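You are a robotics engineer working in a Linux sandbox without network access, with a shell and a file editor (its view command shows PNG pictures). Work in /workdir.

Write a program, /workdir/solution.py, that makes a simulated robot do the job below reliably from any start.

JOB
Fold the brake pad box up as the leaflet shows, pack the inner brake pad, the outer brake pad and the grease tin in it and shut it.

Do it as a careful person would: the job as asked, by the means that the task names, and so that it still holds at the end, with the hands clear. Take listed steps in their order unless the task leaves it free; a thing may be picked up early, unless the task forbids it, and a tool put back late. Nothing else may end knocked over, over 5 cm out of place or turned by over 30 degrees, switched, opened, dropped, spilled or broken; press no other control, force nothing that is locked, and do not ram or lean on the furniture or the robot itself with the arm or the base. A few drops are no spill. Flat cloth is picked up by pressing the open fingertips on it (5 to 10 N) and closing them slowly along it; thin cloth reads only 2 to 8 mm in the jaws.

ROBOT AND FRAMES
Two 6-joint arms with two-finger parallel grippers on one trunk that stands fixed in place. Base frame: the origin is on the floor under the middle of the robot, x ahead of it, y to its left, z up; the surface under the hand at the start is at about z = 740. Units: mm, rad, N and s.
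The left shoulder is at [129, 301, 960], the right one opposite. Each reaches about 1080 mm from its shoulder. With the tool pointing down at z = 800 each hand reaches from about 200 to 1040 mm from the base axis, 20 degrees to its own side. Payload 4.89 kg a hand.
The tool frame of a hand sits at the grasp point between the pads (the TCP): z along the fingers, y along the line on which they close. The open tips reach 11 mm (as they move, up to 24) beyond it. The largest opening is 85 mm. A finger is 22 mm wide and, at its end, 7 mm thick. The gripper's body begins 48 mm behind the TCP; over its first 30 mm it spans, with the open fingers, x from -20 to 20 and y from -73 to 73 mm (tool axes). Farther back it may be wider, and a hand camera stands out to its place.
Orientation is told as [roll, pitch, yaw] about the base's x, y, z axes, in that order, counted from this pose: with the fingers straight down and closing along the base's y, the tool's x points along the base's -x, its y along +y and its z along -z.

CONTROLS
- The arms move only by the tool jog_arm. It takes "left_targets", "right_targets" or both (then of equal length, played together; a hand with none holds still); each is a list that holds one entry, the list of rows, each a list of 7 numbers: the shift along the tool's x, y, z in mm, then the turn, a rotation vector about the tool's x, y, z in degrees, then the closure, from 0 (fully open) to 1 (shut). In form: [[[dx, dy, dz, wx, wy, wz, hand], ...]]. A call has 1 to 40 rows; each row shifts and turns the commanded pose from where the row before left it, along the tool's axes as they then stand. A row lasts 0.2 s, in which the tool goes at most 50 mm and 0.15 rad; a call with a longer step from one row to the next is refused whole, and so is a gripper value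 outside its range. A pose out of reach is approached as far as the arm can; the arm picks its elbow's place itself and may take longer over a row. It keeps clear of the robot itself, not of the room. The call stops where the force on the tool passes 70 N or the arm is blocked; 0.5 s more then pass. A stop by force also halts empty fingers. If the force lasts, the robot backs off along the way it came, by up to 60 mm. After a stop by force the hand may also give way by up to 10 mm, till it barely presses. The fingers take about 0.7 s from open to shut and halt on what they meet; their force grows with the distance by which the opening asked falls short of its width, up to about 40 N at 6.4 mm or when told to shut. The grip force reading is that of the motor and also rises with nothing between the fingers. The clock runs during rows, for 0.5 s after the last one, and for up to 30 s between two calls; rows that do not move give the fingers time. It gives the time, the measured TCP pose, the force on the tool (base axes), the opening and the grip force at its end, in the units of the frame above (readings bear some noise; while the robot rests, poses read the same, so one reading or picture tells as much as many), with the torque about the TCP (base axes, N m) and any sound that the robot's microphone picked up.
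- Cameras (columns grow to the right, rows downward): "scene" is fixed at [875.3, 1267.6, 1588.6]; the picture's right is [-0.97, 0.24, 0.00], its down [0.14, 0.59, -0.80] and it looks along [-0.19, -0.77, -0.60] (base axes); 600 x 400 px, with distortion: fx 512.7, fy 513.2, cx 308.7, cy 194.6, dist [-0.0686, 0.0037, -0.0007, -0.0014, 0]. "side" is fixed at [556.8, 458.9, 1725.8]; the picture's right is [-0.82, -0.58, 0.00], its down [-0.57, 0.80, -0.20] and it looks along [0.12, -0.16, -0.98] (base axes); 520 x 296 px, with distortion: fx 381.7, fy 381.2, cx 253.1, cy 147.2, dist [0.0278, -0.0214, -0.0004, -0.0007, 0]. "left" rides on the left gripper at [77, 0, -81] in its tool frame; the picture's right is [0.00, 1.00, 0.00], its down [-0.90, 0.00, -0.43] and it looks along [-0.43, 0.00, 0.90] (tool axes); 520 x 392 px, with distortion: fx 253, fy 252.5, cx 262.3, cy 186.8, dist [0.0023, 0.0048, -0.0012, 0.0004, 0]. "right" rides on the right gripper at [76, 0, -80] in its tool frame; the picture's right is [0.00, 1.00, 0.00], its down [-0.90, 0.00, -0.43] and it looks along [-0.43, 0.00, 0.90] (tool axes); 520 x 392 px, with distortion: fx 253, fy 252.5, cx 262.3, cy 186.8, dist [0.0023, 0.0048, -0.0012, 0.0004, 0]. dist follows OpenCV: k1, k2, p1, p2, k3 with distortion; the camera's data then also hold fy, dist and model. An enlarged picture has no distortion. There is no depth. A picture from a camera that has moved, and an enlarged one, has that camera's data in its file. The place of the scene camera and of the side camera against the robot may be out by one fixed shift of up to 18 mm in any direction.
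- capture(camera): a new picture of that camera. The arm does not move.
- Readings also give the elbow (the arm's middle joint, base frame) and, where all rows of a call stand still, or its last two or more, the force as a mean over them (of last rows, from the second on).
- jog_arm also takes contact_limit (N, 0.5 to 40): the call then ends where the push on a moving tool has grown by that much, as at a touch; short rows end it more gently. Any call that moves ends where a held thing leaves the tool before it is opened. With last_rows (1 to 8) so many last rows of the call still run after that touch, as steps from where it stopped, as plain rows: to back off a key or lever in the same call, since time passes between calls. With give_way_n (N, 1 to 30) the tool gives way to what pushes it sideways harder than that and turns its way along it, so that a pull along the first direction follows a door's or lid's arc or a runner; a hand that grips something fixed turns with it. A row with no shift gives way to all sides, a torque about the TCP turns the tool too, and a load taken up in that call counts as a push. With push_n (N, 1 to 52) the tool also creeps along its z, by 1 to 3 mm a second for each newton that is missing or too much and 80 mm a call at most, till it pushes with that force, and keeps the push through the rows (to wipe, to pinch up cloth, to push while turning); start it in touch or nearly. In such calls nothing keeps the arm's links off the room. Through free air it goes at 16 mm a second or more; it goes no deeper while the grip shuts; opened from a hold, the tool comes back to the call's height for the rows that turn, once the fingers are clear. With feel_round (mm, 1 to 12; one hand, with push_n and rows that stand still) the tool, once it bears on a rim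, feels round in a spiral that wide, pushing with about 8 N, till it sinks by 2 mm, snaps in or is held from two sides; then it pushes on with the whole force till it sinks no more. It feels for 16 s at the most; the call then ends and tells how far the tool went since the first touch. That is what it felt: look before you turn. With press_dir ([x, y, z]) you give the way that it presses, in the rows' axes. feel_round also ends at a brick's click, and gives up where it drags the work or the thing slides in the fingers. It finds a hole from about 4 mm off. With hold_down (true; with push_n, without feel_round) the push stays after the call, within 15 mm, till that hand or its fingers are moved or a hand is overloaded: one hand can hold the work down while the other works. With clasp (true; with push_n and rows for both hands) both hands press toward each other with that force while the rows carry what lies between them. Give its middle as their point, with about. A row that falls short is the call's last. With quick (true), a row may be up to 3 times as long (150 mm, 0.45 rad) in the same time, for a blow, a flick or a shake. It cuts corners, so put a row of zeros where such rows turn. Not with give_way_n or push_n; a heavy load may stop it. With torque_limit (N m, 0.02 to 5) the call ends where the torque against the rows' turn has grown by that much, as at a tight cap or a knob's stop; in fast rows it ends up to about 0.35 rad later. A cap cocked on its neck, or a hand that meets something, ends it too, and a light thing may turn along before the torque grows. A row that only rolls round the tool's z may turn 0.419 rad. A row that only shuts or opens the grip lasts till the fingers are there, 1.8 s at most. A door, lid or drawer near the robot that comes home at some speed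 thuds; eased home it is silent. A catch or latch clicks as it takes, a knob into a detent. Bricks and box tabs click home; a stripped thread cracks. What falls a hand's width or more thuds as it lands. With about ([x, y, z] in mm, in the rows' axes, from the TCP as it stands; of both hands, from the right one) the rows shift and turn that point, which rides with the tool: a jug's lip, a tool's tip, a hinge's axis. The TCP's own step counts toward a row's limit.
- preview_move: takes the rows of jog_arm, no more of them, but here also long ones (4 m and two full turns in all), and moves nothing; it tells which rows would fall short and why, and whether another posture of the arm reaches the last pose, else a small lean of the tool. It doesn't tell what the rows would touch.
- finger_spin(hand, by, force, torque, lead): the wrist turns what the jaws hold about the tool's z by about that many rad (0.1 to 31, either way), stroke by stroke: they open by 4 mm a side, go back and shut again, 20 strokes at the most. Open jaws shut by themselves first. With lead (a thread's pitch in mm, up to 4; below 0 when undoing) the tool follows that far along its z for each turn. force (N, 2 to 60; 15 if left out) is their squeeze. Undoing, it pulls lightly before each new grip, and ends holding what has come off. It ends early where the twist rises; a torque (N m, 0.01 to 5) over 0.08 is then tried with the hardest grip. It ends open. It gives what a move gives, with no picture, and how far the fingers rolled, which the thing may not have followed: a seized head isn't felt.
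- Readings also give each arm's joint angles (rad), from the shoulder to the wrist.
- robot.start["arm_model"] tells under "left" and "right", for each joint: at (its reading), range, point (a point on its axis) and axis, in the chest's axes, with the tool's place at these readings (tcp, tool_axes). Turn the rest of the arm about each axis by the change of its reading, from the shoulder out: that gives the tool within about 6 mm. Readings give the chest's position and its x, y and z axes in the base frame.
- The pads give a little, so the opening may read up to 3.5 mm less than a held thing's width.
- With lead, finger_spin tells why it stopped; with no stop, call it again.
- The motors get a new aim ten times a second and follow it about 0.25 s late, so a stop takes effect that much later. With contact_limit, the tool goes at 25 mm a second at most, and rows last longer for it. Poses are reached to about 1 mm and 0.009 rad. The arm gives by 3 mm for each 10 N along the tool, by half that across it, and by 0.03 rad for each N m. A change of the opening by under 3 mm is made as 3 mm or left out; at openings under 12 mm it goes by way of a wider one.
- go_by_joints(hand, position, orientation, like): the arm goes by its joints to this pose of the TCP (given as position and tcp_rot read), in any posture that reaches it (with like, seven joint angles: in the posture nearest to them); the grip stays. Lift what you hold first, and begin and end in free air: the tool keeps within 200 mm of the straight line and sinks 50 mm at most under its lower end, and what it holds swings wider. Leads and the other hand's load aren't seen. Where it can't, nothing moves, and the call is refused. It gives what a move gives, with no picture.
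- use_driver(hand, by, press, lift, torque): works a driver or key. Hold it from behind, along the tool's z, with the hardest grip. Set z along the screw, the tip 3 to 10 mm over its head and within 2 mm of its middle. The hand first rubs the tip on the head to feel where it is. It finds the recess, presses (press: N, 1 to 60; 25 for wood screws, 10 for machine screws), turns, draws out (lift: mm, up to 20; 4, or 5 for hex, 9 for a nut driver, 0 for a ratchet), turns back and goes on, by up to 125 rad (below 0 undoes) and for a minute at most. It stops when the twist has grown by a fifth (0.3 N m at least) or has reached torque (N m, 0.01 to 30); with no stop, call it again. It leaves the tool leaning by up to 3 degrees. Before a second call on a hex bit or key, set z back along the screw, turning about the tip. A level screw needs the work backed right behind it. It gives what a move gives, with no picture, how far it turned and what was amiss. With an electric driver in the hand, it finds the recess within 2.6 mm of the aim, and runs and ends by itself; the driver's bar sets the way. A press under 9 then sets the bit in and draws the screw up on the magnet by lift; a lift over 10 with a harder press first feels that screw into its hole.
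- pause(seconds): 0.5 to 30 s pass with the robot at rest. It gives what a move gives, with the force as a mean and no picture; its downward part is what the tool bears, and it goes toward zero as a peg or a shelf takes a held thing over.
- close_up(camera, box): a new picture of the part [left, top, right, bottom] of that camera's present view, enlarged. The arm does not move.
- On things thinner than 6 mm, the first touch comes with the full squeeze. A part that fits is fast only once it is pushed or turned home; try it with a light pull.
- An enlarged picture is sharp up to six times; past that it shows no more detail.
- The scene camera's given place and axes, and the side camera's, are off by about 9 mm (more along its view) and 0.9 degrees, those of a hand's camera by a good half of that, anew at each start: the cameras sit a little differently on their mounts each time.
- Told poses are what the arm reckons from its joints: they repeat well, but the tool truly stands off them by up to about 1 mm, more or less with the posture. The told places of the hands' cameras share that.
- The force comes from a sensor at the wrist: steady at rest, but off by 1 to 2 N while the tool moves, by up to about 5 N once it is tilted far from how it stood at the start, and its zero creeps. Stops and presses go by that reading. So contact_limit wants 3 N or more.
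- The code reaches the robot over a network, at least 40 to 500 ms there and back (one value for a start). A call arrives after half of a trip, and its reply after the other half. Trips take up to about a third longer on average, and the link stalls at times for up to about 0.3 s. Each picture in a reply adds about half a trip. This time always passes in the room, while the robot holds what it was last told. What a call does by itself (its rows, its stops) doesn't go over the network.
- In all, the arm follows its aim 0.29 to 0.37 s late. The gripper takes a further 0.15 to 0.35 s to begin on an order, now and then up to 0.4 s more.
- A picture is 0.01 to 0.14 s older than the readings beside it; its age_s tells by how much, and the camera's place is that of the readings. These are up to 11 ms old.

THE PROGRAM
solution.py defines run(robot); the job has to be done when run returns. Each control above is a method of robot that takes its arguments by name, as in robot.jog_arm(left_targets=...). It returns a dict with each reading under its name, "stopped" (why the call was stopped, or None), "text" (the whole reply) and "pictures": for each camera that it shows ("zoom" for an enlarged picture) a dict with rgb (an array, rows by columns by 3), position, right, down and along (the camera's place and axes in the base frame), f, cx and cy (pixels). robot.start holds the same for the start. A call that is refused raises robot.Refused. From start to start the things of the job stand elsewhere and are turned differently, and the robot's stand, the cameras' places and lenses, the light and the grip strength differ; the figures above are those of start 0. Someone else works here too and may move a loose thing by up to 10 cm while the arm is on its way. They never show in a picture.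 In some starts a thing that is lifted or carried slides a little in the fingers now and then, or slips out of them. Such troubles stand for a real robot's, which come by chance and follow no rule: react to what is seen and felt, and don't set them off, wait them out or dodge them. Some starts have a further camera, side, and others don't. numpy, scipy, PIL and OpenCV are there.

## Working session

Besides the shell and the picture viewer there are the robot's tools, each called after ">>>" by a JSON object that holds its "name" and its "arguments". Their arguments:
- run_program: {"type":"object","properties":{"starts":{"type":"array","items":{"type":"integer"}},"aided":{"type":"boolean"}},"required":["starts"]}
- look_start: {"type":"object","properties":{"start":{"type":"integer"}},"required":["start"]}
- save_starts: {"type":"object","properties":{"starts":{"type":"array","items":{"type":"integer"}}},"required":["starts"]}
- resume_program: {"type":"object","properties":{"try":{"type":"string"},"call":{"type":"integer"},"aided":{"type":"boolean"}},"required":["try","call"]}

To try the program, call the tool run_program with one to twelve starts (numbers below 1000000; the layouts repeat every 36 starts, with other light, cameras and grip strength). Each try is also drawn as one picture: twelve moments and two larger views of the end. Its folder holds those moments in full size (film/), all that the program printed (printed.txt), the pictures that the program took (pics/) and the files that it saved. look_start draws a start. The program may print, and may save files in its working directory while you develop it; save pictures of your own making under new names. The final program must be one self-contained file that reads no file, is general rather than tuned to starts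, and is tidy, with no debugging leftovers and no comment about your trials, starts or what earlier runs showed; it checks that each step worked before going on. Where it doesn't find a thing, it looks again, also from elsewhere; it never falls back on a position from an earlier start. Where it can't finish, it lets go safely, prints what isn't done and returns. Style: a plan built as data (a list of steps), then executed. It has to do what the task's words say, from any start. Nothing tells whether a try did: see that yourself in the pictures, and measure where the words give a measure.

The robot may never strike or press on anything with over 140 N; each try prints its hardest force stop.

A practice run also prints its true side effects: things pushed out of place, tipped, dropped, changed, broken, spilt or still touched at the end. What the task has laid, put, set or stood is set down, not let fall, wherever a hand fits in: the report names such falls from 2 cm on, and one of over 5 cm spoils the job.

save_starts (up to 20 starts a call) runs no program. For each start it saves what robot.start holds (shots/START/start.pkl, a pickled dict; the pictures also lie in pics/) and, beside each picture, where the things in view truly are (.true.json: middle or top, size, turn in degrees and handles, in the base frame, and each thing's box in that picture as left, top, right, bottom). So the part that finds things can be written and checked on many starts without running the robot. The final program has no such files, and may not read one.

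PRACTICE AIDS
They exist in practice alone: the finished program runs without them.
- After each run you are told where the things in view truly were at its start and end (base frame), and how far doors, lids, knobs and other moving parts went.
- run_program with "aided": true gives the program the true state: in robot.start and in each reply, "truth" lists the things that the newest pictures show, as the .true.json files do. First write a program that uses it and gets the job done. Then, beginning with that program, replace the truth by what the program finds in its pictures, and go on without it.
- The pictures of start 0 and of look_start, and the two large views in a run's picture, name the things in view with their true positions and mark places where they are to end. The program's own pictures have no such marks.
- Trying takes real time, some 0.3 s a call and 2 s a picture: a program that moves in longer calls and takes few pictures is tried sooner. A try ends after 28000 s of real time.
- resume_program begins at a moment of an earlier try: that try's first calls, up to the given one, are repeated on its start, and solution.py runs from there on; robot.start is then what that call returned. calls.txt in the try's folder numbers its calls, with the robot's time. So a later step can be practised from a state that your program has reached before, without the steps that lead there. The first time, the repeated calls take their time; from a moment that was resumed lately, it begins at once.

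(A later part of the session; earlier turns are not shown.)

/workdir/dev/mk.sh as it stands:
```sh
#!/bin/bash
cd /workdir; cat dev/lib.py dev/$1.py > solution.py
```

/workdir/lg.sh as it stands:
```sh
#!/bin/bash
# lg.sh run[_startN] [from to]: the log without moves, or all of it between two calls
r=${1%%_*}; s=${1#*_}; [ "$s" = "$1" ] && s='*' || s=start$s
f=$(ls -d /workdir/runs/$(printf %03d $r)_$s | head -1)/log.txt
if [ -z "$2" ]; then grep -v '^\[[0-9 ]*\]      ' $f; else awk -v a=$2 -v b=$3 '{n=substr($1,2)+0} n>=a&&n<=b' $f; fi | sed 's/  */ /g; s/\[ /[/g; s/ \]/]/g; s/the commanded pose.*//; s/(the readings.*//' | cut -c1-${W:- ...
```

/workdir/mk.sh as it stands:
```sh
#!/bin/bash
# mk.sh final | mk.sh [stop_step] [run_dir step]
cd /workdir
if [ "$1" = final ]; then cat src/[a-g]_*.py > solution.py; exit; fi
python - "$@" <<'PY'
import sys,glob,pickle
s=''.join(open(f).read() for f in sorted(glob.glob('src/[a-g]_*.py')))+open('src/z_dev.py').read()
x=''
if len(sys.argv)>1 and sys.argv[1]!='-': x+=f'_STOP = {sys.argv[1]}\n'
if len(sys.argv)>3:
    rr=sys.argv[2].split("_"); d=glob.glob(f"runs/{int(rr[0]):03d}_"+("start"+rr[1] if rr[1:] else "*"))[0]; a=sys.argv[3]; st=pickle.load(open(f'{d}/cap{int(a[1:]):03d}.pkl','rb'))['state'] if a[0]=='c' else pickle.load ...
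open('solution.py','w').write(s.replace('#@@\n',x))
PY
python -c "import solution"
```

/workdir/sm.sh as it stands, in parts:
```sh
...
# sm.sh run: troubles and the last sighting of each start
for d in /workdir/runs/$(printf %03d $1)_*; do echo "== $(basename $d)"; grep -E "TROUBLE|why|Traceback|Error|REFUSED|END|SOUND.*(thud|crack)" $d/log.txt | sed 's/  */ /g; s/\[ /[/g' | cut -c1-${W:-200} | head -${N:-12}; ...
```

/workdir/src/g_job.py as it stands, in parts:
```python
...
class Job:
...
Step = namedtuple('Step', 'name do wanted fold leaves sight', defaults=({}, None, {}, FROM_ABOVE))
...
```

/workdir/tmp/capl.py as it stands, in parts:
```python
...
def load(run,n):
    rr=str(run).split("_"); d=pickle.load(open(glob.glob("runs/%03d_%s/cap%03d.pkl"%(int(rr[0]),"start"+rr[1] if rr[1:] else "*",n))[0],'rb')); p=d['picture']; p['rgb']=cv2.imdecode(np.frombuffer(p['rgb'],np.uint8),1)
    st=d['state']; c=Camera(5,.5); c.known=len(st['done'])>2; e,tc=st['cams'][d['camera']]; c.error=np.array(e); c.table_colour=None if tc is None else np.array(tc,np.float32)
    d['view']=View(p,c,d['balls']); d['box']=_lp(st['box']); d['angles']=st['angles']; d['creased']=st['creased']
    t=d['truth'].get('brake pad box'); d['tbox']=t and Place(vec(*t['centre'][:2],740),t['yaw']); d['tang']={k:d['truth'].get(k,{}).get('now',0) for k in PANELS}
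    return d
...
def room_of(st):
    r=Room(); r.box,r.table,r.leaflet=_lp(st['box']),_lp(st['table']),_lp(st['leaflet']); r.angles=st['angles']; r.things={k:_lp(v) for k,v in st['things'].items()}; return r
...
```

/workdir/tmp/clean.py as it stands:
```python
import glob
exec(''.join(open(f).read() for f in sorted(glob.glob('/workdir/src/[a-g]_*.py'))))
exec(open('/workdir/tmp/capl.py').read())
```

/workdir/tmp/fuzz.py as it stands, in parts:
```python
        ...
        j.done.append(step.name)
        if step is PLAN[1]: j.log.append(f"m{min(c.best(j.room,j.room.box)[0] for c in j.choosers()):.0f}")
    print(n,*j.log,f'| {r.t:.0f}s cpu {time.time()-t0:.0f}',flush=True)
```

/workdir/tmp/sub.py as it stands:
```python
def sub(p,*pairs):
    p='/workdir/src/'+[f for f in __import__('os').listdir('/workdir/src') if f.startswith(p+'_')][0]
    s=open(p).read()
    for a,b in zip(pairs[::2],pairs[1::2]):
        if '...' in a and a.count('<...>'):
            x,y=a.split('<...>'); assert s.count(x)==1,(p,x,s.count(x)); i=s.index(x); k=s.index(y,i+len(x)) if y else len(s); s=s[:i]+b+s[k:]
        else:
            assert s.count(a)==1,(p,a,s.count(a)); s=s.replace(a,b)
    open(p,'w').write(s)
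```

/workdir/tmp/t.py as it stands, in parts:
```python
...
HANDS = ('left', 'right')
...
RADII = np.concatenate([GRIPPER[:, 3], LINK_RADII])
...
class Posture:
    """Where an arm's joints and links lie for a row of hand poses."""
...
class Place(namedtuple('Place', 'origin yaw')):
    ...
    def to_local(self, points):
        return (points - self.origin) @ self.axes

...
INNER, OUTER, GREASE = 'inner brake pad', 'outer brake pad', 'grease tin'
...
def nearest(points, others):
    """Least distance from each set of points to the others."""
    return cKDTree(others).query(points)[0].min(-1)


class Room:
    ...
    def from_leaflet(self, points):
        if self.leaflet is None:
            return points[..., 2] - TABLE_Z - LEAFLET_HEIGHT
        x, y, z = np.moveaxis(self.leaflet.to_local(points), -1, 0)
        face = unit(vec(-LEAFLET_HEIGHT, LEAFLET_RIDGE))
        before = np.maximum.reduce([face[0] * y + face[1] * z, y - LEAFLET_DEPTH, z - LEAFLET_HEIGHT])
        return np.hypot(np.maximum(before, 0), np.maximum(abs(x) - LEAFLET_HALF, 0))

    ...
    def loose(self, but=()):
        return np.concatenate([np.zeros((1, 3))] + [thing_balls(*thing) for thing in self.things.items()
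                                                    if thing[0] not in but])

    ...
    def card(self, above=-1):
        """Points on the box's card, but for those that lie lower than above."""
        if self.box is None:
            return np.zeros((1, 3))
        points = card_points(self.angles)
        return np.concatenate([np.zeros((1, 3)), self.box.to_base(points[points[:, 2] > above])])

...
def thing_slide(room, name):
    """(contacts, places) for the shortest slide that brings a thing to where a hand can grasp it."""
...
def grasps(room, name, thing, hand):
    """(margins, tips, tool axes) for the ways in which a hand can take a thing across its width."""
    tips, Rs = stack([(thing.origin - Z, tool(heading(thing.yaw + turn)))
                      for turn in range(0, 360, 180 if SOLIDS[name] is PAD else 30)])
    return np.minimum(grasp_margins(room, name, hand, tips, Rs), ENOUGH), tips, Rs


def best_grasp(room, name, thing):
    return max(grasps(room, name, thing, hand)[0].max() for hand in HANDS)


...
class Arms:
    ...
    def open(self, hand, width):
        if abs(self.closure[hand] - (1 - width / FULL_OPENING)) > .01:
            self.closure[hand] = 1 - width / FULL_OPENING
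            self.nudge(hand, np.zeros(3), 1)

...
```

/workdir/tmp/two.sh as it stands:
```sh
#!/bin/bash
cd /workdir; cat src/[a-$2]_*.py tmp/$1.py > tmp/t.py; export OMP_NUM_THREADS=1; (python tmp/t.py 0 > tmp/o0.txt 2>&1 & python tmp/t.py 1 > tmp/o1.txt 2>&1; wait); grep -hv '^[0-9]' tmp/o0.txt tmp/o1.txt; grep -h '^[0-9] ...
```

```bash
cd /workdir; for s in 109 119 133 138 104 129 52 69; do echo "== $s"; grep -hE 'cams|survey errs' runs/106_start$s/log.txt | sed 's/  */ /g; s/array//g' | cut -c1-170; done; ./lg.sh 106_138 | grep -vE 'label|sight_thing| why |see share' | sed -n 6,50p | cut -c1-170
```

```text
== 109
[4 0] survey errs: leaflet [-4.7 17.9] 0.5 table [748.6 207.5] 45.5 things [9, 7, 6]
[21 44] cams {'left': ([-4.3, 3.5, 2. , 0.1, -0.2, 0. ]), 'right': ([-0.3, 1.7, 8. , 0. , -1. , -0.3])} box [712.8 434.7] 128.5 err [-1.7 1.7] -0.5 | 
[21 44] survey errs: leaflet [-5.4 0.6] -2.0 table [756.4 194.5] 45.0 things [4, 4, 2]
[122 270] cams {'left': ([-4.7, 1.4, 1.1, -0.2, -0.2, 0. ]), 'right': ([-0.9, 0.8, 8.8, -0. , -0.9, -0.2])} box [560.4 224.4] 126.9 err [-0.9 1.4] -0.1 | 
[122 270] survey errs: leaflet [-4.4 -0.2] 0.0 table [755.6 196.2] 45.0 things [7, 4, 3]
== 119
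[4 0] survey errs: leaflet [5.9 4.4] -0.5 table [748.9 274.9] 45.5 things [13, 14, 11]
[21 44] cams {'left': ([-11.8, 1.6, 2.8, -0.1, 0.3, 0.5]), 'right': ([ 2.3, 2.7, 13.5, -0.5, -0.1, -0.4])} box [677.6 478. ] 99.9 err [0.1 0.4] -0.1 | 
[21 44] survey errs: leaflet [ 1.9 -4. ] -1.0 table [754. 274.] 44.5 things [2, 6, 1]
[178 395] cams {'left': ([-12.2, 0.7, 2.1, -0.2, 0.4, 0.4]), 'right': ([ 1.6, 4.1, 13.4, -0.3, 0. , -0.5])} box [575.6 165.8] 91.5 err [0.8 0.4] 0.5 | 
[178 395] survey errs: leaflet [8.1 3.2] -0.5 table [755.4 269.7] 45.5 things [4, 5, 2]
== 133
[21 48] cams {'left': ([ 5.7, 0.1, -2. , 0. , 0.4, 0.3]), 'right': ([-1.1, 4.9, -5.7, -0. , -0.3, -0.5])} box [754.2 424.7] 332.0 err [-0.2 0.7] 0.0 | 
[21 48] survey errs: leaflet [ 6.7 -0.1] -0.5 table [790.2 168.8] 45.0 things [2, 4, 1]
[131 331] cams {'left': ([ 4.8, -2.4, -2.5, -0.3, 0.6, 0.2]), 'right': ([-0.7, 4.6, -6.5, -0. , -0.3, -0.6])} box [586.3 152.4] 330.5 err [0.1 0.5] 0.5 | 
[131 331] survey errs: leaflet [ 6.4 -0.2] -0.5 table [790.2 168.5] 45.0 things [2, 7, 2]
== 138
[4 0] survey errs: leaflet [5.6 5. ] 1.0 table [751.5 273. ] 44.5 things [1, 3, 4]
[21 42] cams {'left': ([ 4.4, 0.5, -7.1, 0. , -0.2, -0.6]), 'right': ([ 4.2, -1.2, 0.7, 0. , -0.2, 0.1])} box [704.7 416.2] 119.3 err [0.3 0.1] 0.3 | 
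[21 42] survey errs: leaflet [-0.8 -0.7] 1.0 table [749.6 272.7] 45.5 things [3, 5, 3]
[224 520] cams {'left': ([ 3.3, -0.2, -8.2, -0. , -0.1, -0.4]), 'right': ([ 1.2, -0.3, 0.4, 0.1, 0.1, 0.3])} box [618. 206.4] 114.6 err [ 0.4 -0.2] -0.4 | 
[224 520] survey errs: leaflet [7.4 5.3] 1.0 table [753.5 273.5] 44.5 things [3, 5, 3]
== 104
[4 0] survey errs: leaflet [1.8 4.9] -0.5 table [782.7 242.3] 45.5 things [9, 7, 6]
[21 47] cams {'left': ([-0.7, 5.4, 1.7, -0.1, -0.2, 1.2]), 'right': ([ 0. , -0. , 3. , -0.2, -0.4, 0.5])} box [796.6 514.5] 112.8 err [0.1 1.5] -0.2 | 
[21 47] survey errs: leaflet [ 1.1 -1.2] -0.5 table [788.4 238.4] 44.5 things [4, 3, 1]
[145 353] cams {'left': ([-1.1, 4.9, 1.9, -0.2, -0.2, 1.3]), 'right': ([-0.7, -1.5, 4. , -0.4, -0.3, 0.5])} box [619.9 175.2] 104.0 err [0.5 1.1] -0.0 | 
[145 353] survey errs: leaflet [ 3.4 -2.5] -0.5 table [791.6 234.8] 45.0 things [4, 4, 2]
== 129
[4 0] survey errs: leaflet [-11.6 13.1] 0.5 table [749.3 201.8] 45.5 things [6, 6, 5]
[21 48] cams {'left': ([ 0.9, 1.9, 6.7, 0.2, 0.2, -0.3]), 'right': ([ 0.1, -0. , 6.7, -0.1, 0.1, 0.3])} box [781.9 399.6] 339.7 err [0.3 1.8] -0.3 | 
[21 48] survey errs: leaflet [ 0.2 -1.2] 1.0 table [758.5 203.9] 45.0 things [4, 5, 4]
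[136 358] cams {'left': ([ 1.2, 2.4, 7.2, 0.3, 0.2, -0.5]), 'right': ([ 0.8, -1.4, 5.7, -0.4, -0. , 0.1])} box [589. 142.6] 336.8 err [0.3 1.8] 0.8 | 
[136 358] survey errs: leaflet [1.5 2.6] 0.0 table [757.8 202.8] 45.0 things [2, 3, 5]
== 52
[4 0] survey errs: leaflet [-19.1 -17.5] -2.5 table [743.2 189. ] 44.5 things [17, 19, 25]
[21 45] cams {'left': ([7.6, 4.7, 8.6, 0.2, 0.3, 0. ]), 'right': ([-7.8, 3.5, -2. , -0.7, -0.4, -0.3])} box [695. 360.3] 304.0 err [-0.2 0.2] 0.0 | 
[21 45] survey errs: leaflet [-2. -0.7] 0.0 table [751.3 204.7] 44.5 things [3, 5, 2]
[126 298] cams {'left': ([ 5.8, 5.9, 8.4, 0.4, 0.5, -0. ]), 'right': ([-8.3, 4.2, -2.9, -0.6, -0.3, -0.5])} box [557.8 182.5] 305.1 err [ 0.3 -0.5] 0.1 | 
[126 298] survey errs: leaflet [ 4.5 -0.9] 0.5 table [754.1 202.9] 45.5 things [4, 4, 2]
== 69
[4 0] survey errs: leaflet [-18.8 -10.5] -0.5 table [809.5 179.8] 44.5 things [20, 21, 27]
[21 41] cams {'left': ([ 3.3, 1.9, 16.8, -0.3, 0.5, 0.1]), 'right': ([-1.8, 5.9, 4.9, -0.2, -0.1, -0.1])} box [689.9 228.1] 124.5 err [-0.6 0.6] -0.5 | 
[21 41] survey errs: leaflet [ 0.9 -1. ] 0.5 table [826.2 199.2] 44.5 things [3, 2, 1]
[94 233] cams {'left': ([ 5.4, -0.1, 16.4, -0.6, 0.3, -0.2]), 'right': ([-0.9, 5.9, 4.7, -0.2, -0.1, -0.4])} box [649.8 196.9] 168.2 err [-0. 1.2] 0.2 | 
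[94 233] survey errs: leaflet [-3. -2.2] -1.0 table [825.1 198.5] 45.0 things [2, 2, 3]
[21 42] survey errs: leaflet [-0.8 -0.7] 1.0 table [749.6 272.7] 45.5 things [3, 5, 3]
[21 42] ===== 2 slide the blank within reach
[21 42] work_place Place(origin=array([604.7, 196.2, 740.]), yaw=np.float64(119.34842424424029)) cpu 8.6
[23 58] thing grease tin [734.6 133.7 740.] 0.0 err [0.6 1.7] 71.0
[35 86] work_place Place(origin=array([604.7, 196.2, 740.]), yaw=np.float64(119.34842424424029)) cpu 8.5
[41 99] thing outer brake pad [938.6 405.7 740.] 40.0 err [-1.4 0.7] -1.0
[41 99] work_place Place(origin=array([604.7, 196.2, 740.]), yaw=np.float64(119.34842424424029)) cpu 8.0
[44 110] thing inner brake pad [809.6 258.7 740.] 39.0 err [0.6 -0.3] 0.0
[48 119] TROUBLE stopped in row 6 (left hand): the force on the tool changed by as much ['clear_away', 'pick_up', 'approach', 'go', 'play']
[48 119] left at [810.1 258.1 747.4] local [-189.4 -14.4 7.4] z [0.0, 0.0, -1.0] roll [139.] slack [165.] push [1.2 -1.1 -0.9]
[48 119] right at [381.1 -369.6 1082.6] local [-526.3 667.2 342.6] z [-0.0, -0.0, -1.0] roll [-15.] slack [27.] push [-1.3 -0.7 0.4]
[54 132] thing inner brake pad [860.6 226.7 740.] 52.0 err [-0.4 2.7] -1.0
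[57 134] thing outer brake pad [938.6 405.7 740.] 40.0 err [-1.4 0.7] -1.0
[59 138] thing grease tin [642.6 -32.3 740.] 0.0 err [-1.4 0.7] 71.0
[59 138] work_place Place(origin=array([604.3, 196.9, 740.]), yaw=np.float64(119.32744412828771)) cpu 7.7
[59 138] slide ['left'] 15 [704.3 416.9] 119 -> [620.3 232.1] 119
[75 186] work_place Place(origin=array([616.5, 203.4, 740.]), yaw=np.float64(115.96469670317505)) cpu 6.6
[79 202] thing inner brake pad [860.6 224.7 740.] 53.0 err [-0.4 0.7] 0.0
[83 212] TROUBLE stopped in row 6 (left hand): the force on the tool changed by as much ['clear_away', 'pick_up', 'approach', 'go', 'play']
[83 212] left at [861.2 225.1 742.8] local [-142. -158.5 2.8] z [0.0, 0.0, -1.0] roll [-57.] slack [195.] push [-0.4 -0.1 0.]
[83 212] right at [377.8 -369.3 1079.] local [-464.8 536.3 339.] z [0.0, -0.0, -1.0] roll [-15.] slack [22.] push [-0.8 -0.5 0.5]
[89 221] thing inner brake pad [860.6 224.7 740.] 53.0 err [-0.4 0.7] 0.0
[92 224] thing outer brake pad [938.6 405.7 740.] 40.0 err [-1.4 0.7] -1.0
[94 228] thing grease tin [644.6 -32.3 740.] 0.0 err [0.6 0.7] 71.0
[94 228] work_place Place(origin=array([616.6, 204.4, 740.]), yaw=np.float64(115.9145171804377)) cpu 6.2
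[97 238] thing inner brake pad [860.6 224.7 740.] 54.0 err [-0.4 0.7] 1.0
[101 252] TROUBLE stopped in row 6 (left hand): the force on the tool changed by as much ['clear_away', 'pick_up', 'approach', 'go', 'play']
[101 252] left at [861.4 224.8 743.7] local [-143.1 -158.1 3.7] z [0.0, 0.0, -1.0] roll [122.] slack [195.] push [0. 0.6 0.]
[101 252] right at [377.8 -369.4 1079.] local [-466.2 536.5 339.] z [0.0, 0.0, -1.0] roll [-15.] slack [22.] push [-0.9 -0.3 0.6]
[107 261] thing inner brake pad [861.6 223.7 740.] 52.0 err [0.6 -0.3] -1.0
[110 263] thing outer brake pad [938.6 404.7 740.] 42.0 err [-1.4 -0.3] 1.0
[112 268] thing grease tin [643.6 -32.3 740.] 0.0 err [-0.4 0.7] 71.0
[112 268] work_place Place(origin=array([597.7, 204.2, 740.]), yaw=np.float64(115.9612905471519)) cpu 6.8
[115 279] thing inner brake pad [860.6 222.7 740.] 54.0 err [-0.4 -1.3] 1.0
[119 288] TROUBLE stopped in row 6 (left hand): the force on the tool changed by as much ['clear_away', 'pick_up', 'approach', 'go', 'play']
[119 288] left at [860.8 223.2 743.9] local [-143.8 -155.9 3.9] z [0.0, -0.0, -1.0] roll [122.] slack [194.] push [-0.5 -1. 0.]
[119 288] right at [377.8 -369.4 1079.] local [-465.2 537.8 339.] z [0.0, -0.0, -1.0] roll [-15.] slack [22.] push [-1.2 -0.4 1.1]
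[125 298] thing inner brake pad [860.6 223.7 740.] 52.0 err [-0.4 -0.3] -1.0
[128 300] thing outer brake pad [938.6 404.7 740.] 42.0 err [-1.4 -0.3] 1.0
[130 304] thing grease tin [643.6 -33.3 740.] 0.0 err [-0.4 -0.3] 71.0
[130 304] work_place Place(origin=array([597.5, 204. , 740.]), yaw=np.float64(115.97959206893101)) cpu 6.6
[133 314] thing inner brake pad [861.6 223.7 740.] 55.0 err [0.6 -0.3] 2.0
[137 323] TROUBLE stopped in row 6 (left hand): the force on the tool changed by as much ['clear_away', 'pick_up', 'approach', 'go', 'play']
[137 323] left at [861.9 223.5 744.4] local [-143.9 -157.2 4.4] z [-0.0, 0.0, -1.0] roll [120.] slack [190.] push [-0.3 -1. 0.5]
[137 323] right at [377.8 -369.3 1079.] local [-464.8 537.6 339.] z [0.0, -0.0, -1.0] roll [-15.] slack [22.] push [-0.8 0.3 0.4]
```

```bash
cd /workdir; grep -n "GRIPPER" -B2 -A8 src/a_base.py | sed -n 1,60p; python - <<'E'
exec(open('/workdir/tmp/clean.py').read())
import pickle
d=pickle.load(open('runs/106_start138/cap096.pkl','rb')) if glob.glob('runs/106_start138/cap096.pkl') else None
print(sorted(glob.glob('runs/106_start138/cap*'))[18:30])
E
cat tmp/capl.py; ls runs/106_start138/film
```

```text
93-
94-# Balls that cover the gripper: tool x, tool y, height over the tip, radius.
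95:GRIPPER = np.array([
96-    (0, 0, 13, 13), (0, 0, 32, 15), (0, 17, 56, 18), (0, -17, 56, 18), (0, 44, 90, 20),
97-    (0, -44, 90, 20), (0, 0, 88, 22), (0, 28, 116, 22), (0, -28, 116, 22), (-38, 0, 127, 22),
98-    (82, 0, 127, 26), (52, 0, 152, 14), (0, 0, 150, 41), (0, 0, 188, 41), (0, 0, 226, 41)], float)
99-LINK_RADII = vec(42, 42, 42, 42, 46, 42, 42, 42, 42, 42, 44, 48, 63, 60, 66, 52, 52, 52, 52, 62)
100:RADII = np.concatenate([GRIPPER[:, 3], LINK_RADII])
101-JOINT_STIFFNESS = vec(2000, 2000, 2000, 500, 500, 500)
102-
103-
104-def gripper_balls(tips, Rs):
105:    return tips[:, None] + np.einsum('nij,kj->nki', Rs, GRIPPER[:, :3] * (1, 1, -1))
106-
107-
108-class Posture:
109-    """Where an arm's joints and links lie for a row of hand poses."""
110-
111-    def __init__(self, hand, tips, Rs):
112-        s = SIGN[hand]
113-        self.z = z = Rs[:, :, 2]
['runs/106_start138/cap056.pkl', 'runs/106_start138/cap059.pkl', 'runs/106_start138/cap075.pkl', 'runs/106_start138/cap078.pkl', 'runs/106_start138/cap086.pkl', 'runs/106_start138/cap088.pkl', 'runs/106_start138/cap091.pkl', 'runs/106_start138/cap094.pkl', 'runs/106_start138/cap096.pkl', 'runs/106_start138/cap104.pkl', 'runs/106_start138/cap106.pkl', 'runs/106_start138/cap109.pkl']
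import pickle,sys,glob,time
np.set_printoptions(suppress=True,precision=1,linewidth=200)
def _lp(p): return None if p is None else Place(np.array(p[0]), p[1])
def load(run,n):
    rr=str(run).split("_"); d=pickle.load(open(glob.glob("runs/%03d_%s/cap%03d.pkl"%(int(rr[0]),"start"+rr[1] if rr[1:] else "*",n))[0],'rb')); p=d['picture']; p['rgb']=cv2.imdecode(np.frombuffer(p['rgb'],np.uint8),1)
    st=d['state']; c=Camera(5,.5); c.known=len(st['done'])>2; e,tc=st['cams'][d['camera']]; c.error=np.array(e); c.table_colour=None if tc is None else np.array(tc,np.float32)
    d['view']=View(p,c,d['balls']); d['box']=_lp(st['box']); d['angles']=st['angles']; d['creased']=st['creased']
    t=d['truth'].get('brake pad box'); d['tbox']=t and Place(vec(*t['centre'][:2],740),t['yaw']); d['tang']={k:d['truth'].get(k,{}).get('now',0) for k in PANELS}
    return d
def overlay(v,place,angles,scale=1):
    im=cv2.resize(v.picture['rgb'][...,::-1].copy(),None,fx=scale,fy=scale,interpolation=cv2.INTER_CUBIC)
    if place is not None:
      for s in placed(BOX,place,angles):
        cv2.polylines(im,[np.round(((v.project(s[len(s)//2:])+.5)*scale-.5)*8).astype('i4')],True,(0,0,255),1,cv2.LINE_AA,3)
    return im
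def classes(v):
    im=np.zeros(v.seen.shape+(3,),'u1'); e=v.evidence(BOX); im[e>0]=(0,160,255); im[e<0]=(200,80,0); im[v.seen==0]=(0,90,0); return im
def sheet(ims,cols,name='tmp/a.png'):
    h,w=max(i.shape[0] for i in ims),max(i.shape[1] for i in ims); ims=[np.pad(i,((0,h-i.shape[0]),(0,w-i.shape[1]),(0,0))) for i in ims]
    ims+= [ims[0]*0]*(-len(ims)%cols); cv2.imwrite(name,np.vstack([np.hstack(ims[i:i+cols]) for i in range(0,len(ims),cols)]))
def room_of(st):
    r=Room(); r.box,r.table,r.leaflet=_lp(st['box']),_lp(st['table']),_lp(st['leaflet']); r.angles=st['angles']; r.things={k:_lp(v) for k,v in st['things'].items()}; return r
def plan_pic(r,poses=(),balls=None,scale=1.3):
    n=int(1170/scale); im=np.full((n,n,3),255,'u1'); px=lambda P:np.stack([(P[...,0]-150)/scale,n-(P[...,1]+500)/scale],-1).round().astype('i4')
    cv2.polylines(im,[px(r.table.to_base(raised(TABLE_HALF*np.array([(-1,-1),(1,-1),(1,1),(-1,1)]),0))),px(r.leaflet.to_base(LEAFLET_CORNERS[[0,2,5,3]]))],True,(255,0,0))
    for p in px(r.card()): cv2.circle(im,tuple(map(int,p)),1,(0,100,200))
    for p in px(r.loose()): cv2.circle(im,tuple(map(int,p)),int(23/scale),0)
    for t,R in poses:
        cv2.circle(im,tuple(map(int,px(t))),3,(0,0,255)); cv2.line(im,tuple(map(int,px(t))),tuple(map(int,px(t+77*R[:,0]))),(0,160,0))
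    return im
00_0s.png
01_22s.png
02_42s.png
03_69s.png
04_110s.png
05_155s.png
06_197s.png
07_252s.png
08_314s.png
09_371s.png
10_464s.png
11_521s.png
```

```bash
cd /workdir; python - <<'E'
exec(open('/workdir/tmp/clean.py').read())
d=load('106_138',96); r=room_of(d['state']); print(r.leaflet, r.things, d['truth']['box leaflet'])
name=INNER
for hand in HANDS:
    m,tips,Rs=grasps(r,name,r.things[name],hand); print(hand,m)
m,tips,Rs=grasps(r,name,r.things[name],'left')
P=Posture('left',tips,Rs); print((r.from_leaflet(P.balls)-RADII)[:,:15]); print(r.leaflet.to_local(tips), Rs[:,:,0]@r.leaflet.axes)
a=cv2.imread('runs/106_start138/film/07_252s.png'); b=cv2.resize(d['picture']['rgb'][...,::-1],(531,400))
cv2.imwrite('tmp/a.png',np.hstack([a,b]))
E
```

```text
Place(origin=array([859.2, 162.8, 740. ]), yaw=226.0) {'inner brake pad': Place(origin=array([860.6, 224.7, 740. ]), yaw=53.0), 'outer brake pad': Place(origin=array([938.6, 405.7, 740. ]), yaw=40.0), 'grease tin': Place(origin=array([644.6, -32.3, 740. ]), yaw=0.0)} {'name': 'box leaflet', 'centre': [927.0, 101.0, 873.0], 'size': [420.0, 193.0, 265.0], 'yaw': -135.0, 'tilt': 0, 'foot_top_z': [740.0, 1005.0]}
left [8.6 8.6]
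right [-223.2 -223.2]
[[29.9 36.4 29.2 59.3 18.6 96.6 54.7 42.6 92.2 68.2 77.2 97.3 63.7 80.8 98. ]
 [29.9 36.4 59.3 29.2 96.6 18.6 54.7 92.2 42.6 76.4 59.4 85.9 63.7 80.8 98. ]]
[[-45.5 -42.   -1. ]
 [-45.5 -42.   -1. ]] [[-1.  -0.1  0. ]
 [ 1.   0.1  0. ]]
```

View /workdir/tmp/a.png

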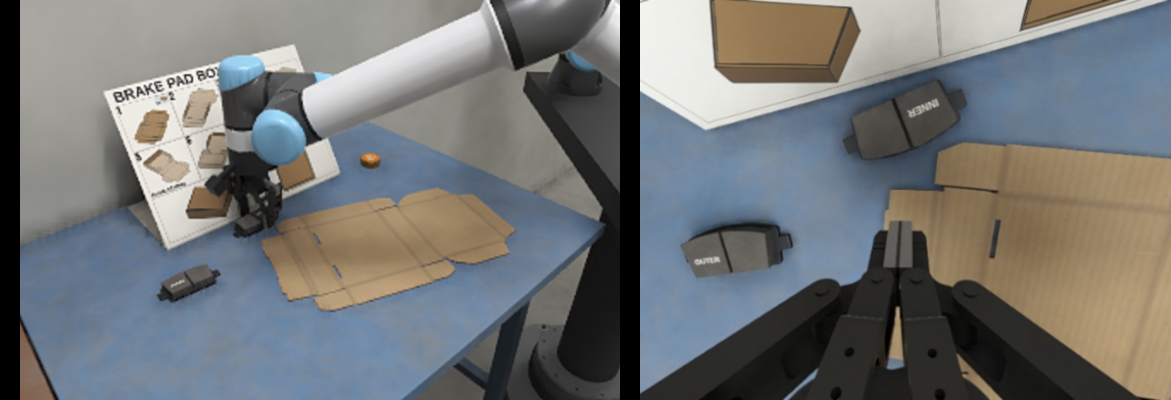

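```bash
cd /workdir/tmp; python - <<'E'
from sub import sub
sub('e',"""                              3 * (nearest(fingers, room.loose([name])) - 30), 3 * (nearest(fingers, room.card()) - 9)])
""","""                              3 * (nearest(fingers, room.loose([name])) - 30), 3 * (nearest(fingers, room.card()) - 9),
                              2 * (room.from_leaflet(fingers).min(1) - 15)])
""")
sub('g','Step("learn again", Job.calibrate)',"Step('check the cameras where the work is done', Job.calibrate)")
E
cd ..; python - <<'E'
exec(open('/workdir/tmp/clean.py').read())
d=load('106_138',96); r=room_of(d['state'])
print(best_grasp(r,INNER,r.things[INNER])); t=time.time(); c,p=thing_slide(r,INNER); print(c.keys(),p[0],p[-1],time.time()-t)
E
(BASE=144 tmp/two.sh fuzz g > tmp/fuzz144.out 2>&1; BASE=180 tmp/two.sh fuzz g > tmp/fuzz180.out 2>&1) > /dev/null 2>&1 &
sed -i 's/if step is PLAN\[1\]: j.log/if step is PLAN[2]: j.log/' tmp/fuzz.py; ./mk.sh
```

```text
-8.930093169256818
dict_keys(['left']) Place(origin=array([860.6, 224.7, 740. ]), yaw=53.0) Place(origin=array([890.6, 284.7, 740. ]), yaw=53.0) 0.11829137802124023
```

>>> {"name": "run_program", "arguments": {"starts": [138,84,85,86,87,88,89,90,91,92,93,94], "aided": true}}

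```text
start 138: the program ran to its end; ended at 1276 s after 507 calls; force stops 0; side effects: none; picture: runs/107_start138/film.png
truly, at the start (base frame, mm): brake pad box middle [705.0, 416.0, 741.0], turned 119.0 degrees; inner brake pad middle [809.0, 259.0, 749.0], turned 39.0 degrees; brake pad box inside top [703.0, 415.0, 743.0], turned 119.0 degrees; outer brake pad middle [940.0, 405.0, 749.0], turned -139.0 degrees; grease tin middle [734.0, 132.0, 749.0], turned -71.0 degrees; brake pad box right lid wing middle [489.0, 414.0, 741.0], turned to 0.0 degrees (shut 90.0, open 0.0); brake pad box right back ear middle [567.0, 468.0, 741.0], turned to 0.0 degrees (shut 90.0, open 0.0); brake pad box lid middle [542.0, 325.0, 741.0], turned to 0.0 degrees (shut 90.0, open 0.0); brake pad box lid flap middle [467.0, 283.0, 741.0], turned to 0.0 degrees (shut 90.0, open 0.0); brake pad box left lid wing middle [590.0, 234.0, 741.0], turned to 0.0 degrees (shut 90.0, open 0.0); brake pad box back wall middle [621.0, 369.0, 741.0], turned to -0.0 degrees (shut 90.0, open 0.0); brake pad box right side middle [649.0, 515.0, 741.0], turned to 0.0 degrees (shut 90.0, open 0.0); brake pad box left back ear middle [677.0, 271.0, 741.0], turned to 0.0 degrees (shut 90.0, open 0.0); box leaflet middle [927.0, 101.0, 873.0], turned -135.0 degrees; brake pad box right front ear middle [735.0, 562.0, 741.0], turned to -0.0 degrees (shut 90.0, open 0.0); brake pad box left side middle [760.0, 317.0, 741.0], turned to 0.0 degrees (shut 90.0, open 0.0)
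truly, at the end (base frame, mm): brake pad box middle [636.0, 208.0, 741.0], turned 114.0 degrees; inner brake pad middle [652.0, 162.0, 752.0], turned 25.0 degrees; brake pad box inside top [634.0, 208.0, 743.0], turned 114.0 degrees; outer brake pad middle [610.0, 250.0, 752.0], turned -156.0 degrees; grease tin middle [633.0, 208.0, 752.0], turned -77.0 degrees; brake pad box right lid wing middle [597.0, 285.0, 768.0], turned to 93.4 degrees (shut 90.0, open 0.0); brake pad box right back ear middle [544.0, 240.0, 763.0], turned to 89.4 degrees (shut 90.0, open 0.0); brake pad box right side middle [599.0, 292.0, 763.0], turned to 90.7 degrees (shut 90.0, open 0.0)
truly, parts that move: brake pad box right lid wing turns from 90 (shut) to 0 (open) degrees: 0 at the start, 0 to 172 on the way, 93.4 at the end; brake pad box right back ear turns from 90 (shut) to 0 (open) degrees: 0 at the start, -78.9 to 157.1 on the way, 89.4 at the end; brake pad box lid turns from 90 (shut) to 0 (open) degrees: 0 at the start, -0.2 to 93.2 on the way, 93.2 at the end; brake pad box lid flap turns from 90 (shut) to 0 (open) degrees: 0 at the start, 0 to 95.7 on the way, 86.2 at the end; brake pad box left lid wing turns from 90 (shut) to 0 (open) degrees: 0 at the start, 0 to 172 on the way, 93.3 at the end; brake pad box back wall turns from 90 (shut) to 0 (open) degrees: -0 at the start, -0.3 to 90.6 on the way, 87.1 at the end; brake pad box right side turns from 90 (shut) to 0 (open) degrees: 0 at the start, 0 to 161 on the way, 90.7 at the end; brake pad box left back ear turns from 90 (shut) to 0 (open) degrees: 0 at the start, -78.9 to 155.7 on the way, 89.4 at the end
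The box is folded, packed and shut.

start 84: the program ran to its end; ended at 1377 s after 490 calls; force stops 0; side effects: none; picture: runs/107_start84/film.png
truly, at the start (base frame, mm): brake pad box middle [743.0, -85.0, 741.0], turned -94.0 degrees; inner brake pad middle [1016.0, -345.0, 749.0], turned -151.0 degrees; brake pad box inside top [744.0, -85.0, 743.0], turned -94.0 degrees; outer brake pad middle [616.0, -292.0, 749.0], turned -134.0 degrees; grease tin middle [763.0, -298.0, 749.0], turned 149.0 degrees; box leaflet middle [727.0, -484.0, 873.0], turned 180.0 degrees; brake pad box left front ear middle [653.0, 34.0, 741.0], turned to -0.0 degrees (shut 90.0, open 0.0); brake pad box inner wall middle [598.0, -75.0, 741.0], turned to 0.0 degrees (shut 90.0, open 0.0); brake pad box wall top middle [622.0, -77.0, 741.0], turned to -0.0 degrees (shut 90.0, open 0.0); brake pad box left side middle [751.0, 28.0, 741.0], turned to 0.0 degrees (shut 90.0, open 0.0); brake pad box right front ear middle [637.0, -191.0, 741.0], turned to -0.0 degrees (shut 90.0, open 0.0); brake pad box front wall middle [647.0, -78.0, 741.0], turned to -0.0 degrees (shut 90.0, open 0.0); brake pad box right side middle [735.0, -198.0, 741.0], turned to 0.0 degrees (shut 90.0, open 0.0); brake pad box right back ear middle [830.0, -205.0, 741.0], turned to 0.0 degrees (shut 90.0, open 0.0); brake pad box left back ear middle [846.0, 21.0, 741.0], turned to 0.0 degrees (shut 90.0, open 0.0)
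truly, at the end (base frame, mm): brake pad box middle [513.0, -95.0, 741.0], turned -95.0 degrees; inner brake pad middle [520.0, -47.0, 752.0], turned 174.0 degrees; brake pad box inside top [515.0, -95.0, 743.0], turned -95.0 degrees; outer brake pad middle [511.0, -143.0, 752.0], turned 176.0 degrees; grease tin middle [516.0, -96.0, 752.0], turned 147.0 degrees; brake pad box right side middle [505.0, -186.0, 763.0], turned to 91.2 degrees (shut 90.0, open 0.0); brake pad box right front ear middle [437.0, -152.0, 762.0], turned to 89.6 degrees (shut 90.0, open 0.0); brake pad box right lid wing middle [510.0, -180.0, 765.0], turned to 97.8 degrees (shut 90.0, open 0.0); brake pad box wall top middle [442.0, -89.0, 785.0], turned to 88.9 degrees (shut 90.0, open 0.0); brake pad box right back ear middle [578.0, -167.0, 762.0], turned to 89.4 degrees (shut 90.0, open 0.0); brake pad box lid middle [520.0, -95.0, 782.0], turned to 95.1 degrees (shut 90.0, open 0.0); brake pad box front wall middle [439.0, -88.0, 763.0], turned to 89.3 degrees (shut 90.0, open 0.0); brake pad box inner wall middle [446.0, -89.0, 764.0], turned to 90.1 degrees (shut 90.0, open 0.0); brake pad box lid flap middle [450.0, -89.0, 762.0], turned to 84.4 degrees (shut 90.0, open 0.0)
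truly, parts that move: brake pad box left front ear turns from 90 (shut) to 0 (open) degrees: -0 at the start, -78.9 to 155 on the way, 89.6 at the end; brake pad box inner wall turns from 90 (shut) to 0 (open) degrees: 0 at the start, 0 to 98.6 on the way, 90.1 at the end; brake pad box wall top turns from 90 (shut) to 0 (open) degrees: -0 at the start, -0 to 98.9 on the way, 88.9 at the end; brake pad box left side turns from 90 (shut) to 0 (open) degrees: 0 at the start, 0 to 161 on the way, 91 at the end; brake pad box right front ear turns from 90 (shut) to 0 (open) degrees: -0 at the start, -78.9 to 156.8 on the way, 89.6 at the end; brake pad box front wall turns from 90 (shut) to 0 (open) degrees: -0 at the start, -0.1 to 90.7 on the way, 89.3 at the end; brake pad box right side turns from 90 (shut) to 0 (open) degrees: 0 at the start, 0 to 161.1 on the way, 91.2 at the end; brake pad box right back ear turns from 90 (shut) to 0 (open) degrees: 0 at the start, -78.9 to 156.8 on the way, 89.4 at the end
The box is folded, packed and shut.

start 85: the program ran to its end; ended at 1289 s after 509 calls; force stops 0; side effects: none; picture: runs/107_start85/film.png
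truly, at the start (base frame, mm): brake pad box middle [845.0, -110.0, 741.0], turned 54.0 degrees; inner brake pad middle [810.0, -348.0, 749.0], turned -6.0 degrees; brake pad box inside top [844.0, -109.0, 743.0], turned 54.0 degrees; outer brake pad middle [604.0, -348.0, 749.0], turned -28.0 degrees; grease tin middle [471.0, -256.0, 749.0], turned -102.0 degrees; brake pad box lid flap middle [624.0, 48.0, 741.0], turned to 0.0 degrees (shut 90.0, open 0.0); box leaflet middle [702.0, -527.0, 873.0], turned -179.0 degrees; brake pad box lid middle [694.0, -2.0, 741.0], turned to -0.0 degrees (shut 90.0, open 0.0); brake pad box left lid wing middle [631.0, -84.0, 741.0], turned to 0.0 degrees (shut 90.0, open 0.0); brake pad box right lid wing middle [751.0, 84.0, 741.0], turned to 0.0 degrees (shut 90.0, open 0.0); brake pad box back wall middle [767.0, -55.0, 741.0], turned to -0.0 degrees (shut 90.0, open 0.0); brake pad box left back ear middle [702.0, -147.0, 741.0], turned to 0.0 degrees (shut 90.0, open 0.0); brake pad box right back ear middle [834.0, 37.0, 741.0], turned to 0.0 degrees (shut 90.0, open 0.0); brake pad box left side middle [779.0, -202.0, 741.0], turned to 0.0 degrees (shut 90.0, open 0.0)
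truly, at the end (base frame, mm): brake pad box middle [606.0, -193.0, 741.0], turned 53.0 degrees; inner brake pad middle [575.0, -232.0, 752.0], turned -37.0 degrees; brake pad box inside top [605.0, -192.0, 743.0], turned 53.0 degrees; outer brake pad middle [635.0, -155.0, 752.0], turned -38.0 degrees; grease tin middle [602.0, -193.0, 752.0], turned -109.0 degrees; brake pad box left side middle [551.0, -266.0, 763.0], turned to 91.3 degrees (shut 90.0, open 0.0); brake pad box left lid wing middle [550.0, -259.0, 765.0], turned to 94.5 degrees (shut 90.0, open 0.0); brake pad box left back ear middle [509.0, -203.0, 762.0], turned to 89.4 degrees (shut 90.0, open 0.0); brake pad box left front ear middle [624.0, -287.0, 762.0], turned to 89.6 degrees (shut 90.0, open 0.0); brake pad box lid middle [600.0, -189.0, 781.0], turned to 95.3 degrees (shut 90.0, open 0.0); brake pad box back wall middle [546.0, -148.0, 763.0], turned to 87.4 degrees (shut 90.0, open 0.0); brake pad box wall top middle [663.0, -236.0, 784.0], turned to 90.8 degrees (shut 90.0, open 0.0)
truly, parts that move: brake pad box lid flap turns from 90 (shut) to 0 (open) degrees: 0 at the start, 0 to 95.1 on the way, 84.3 at the end; brake pad box lid turns from 90 (shut) to 0 (open) degrees: -0 at the start, -0.2 to 95.3 on the way, 95.3 at the end; brake pad box left lid wing turns from 90 (shut) to 0 (open) degrees: 0 at the start, 0 to 172 on the way, 94.5 at the end; brake pad box right lid wing turns from 90 (shut) to 0 (open) degrees: 0 at the start, 0 to 172 on the way, 94.4 at the end; brake pad box back wall turns from 90 (shut) to 0 (open) degrees: -0 at the start, -0.3 to 90.6 on the way, 87.4 at the end; brake pad box left back ear turns from 90 (shut) to 0 (open) degrees: 0 at the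 start, -78.9 to 157.9 on the way, 89.4 at the end; brake pad box right back ear turns from 90 (shut) to 0 (open) degrees: 0 at the start, -78.9 to 156 on the way, 89.3 at the end; brake pad box left side turns from 90 (shut) to 0 (open) degrees: 0 at the start, 0 to 161.1 on the way, 91.3 at the end
The box is folded, packed and shut.

start 86: the program ran to its end; ended at 1303 s after 493 calls; force stops 0; side effects: none; picture: runs/107_start86/film.png
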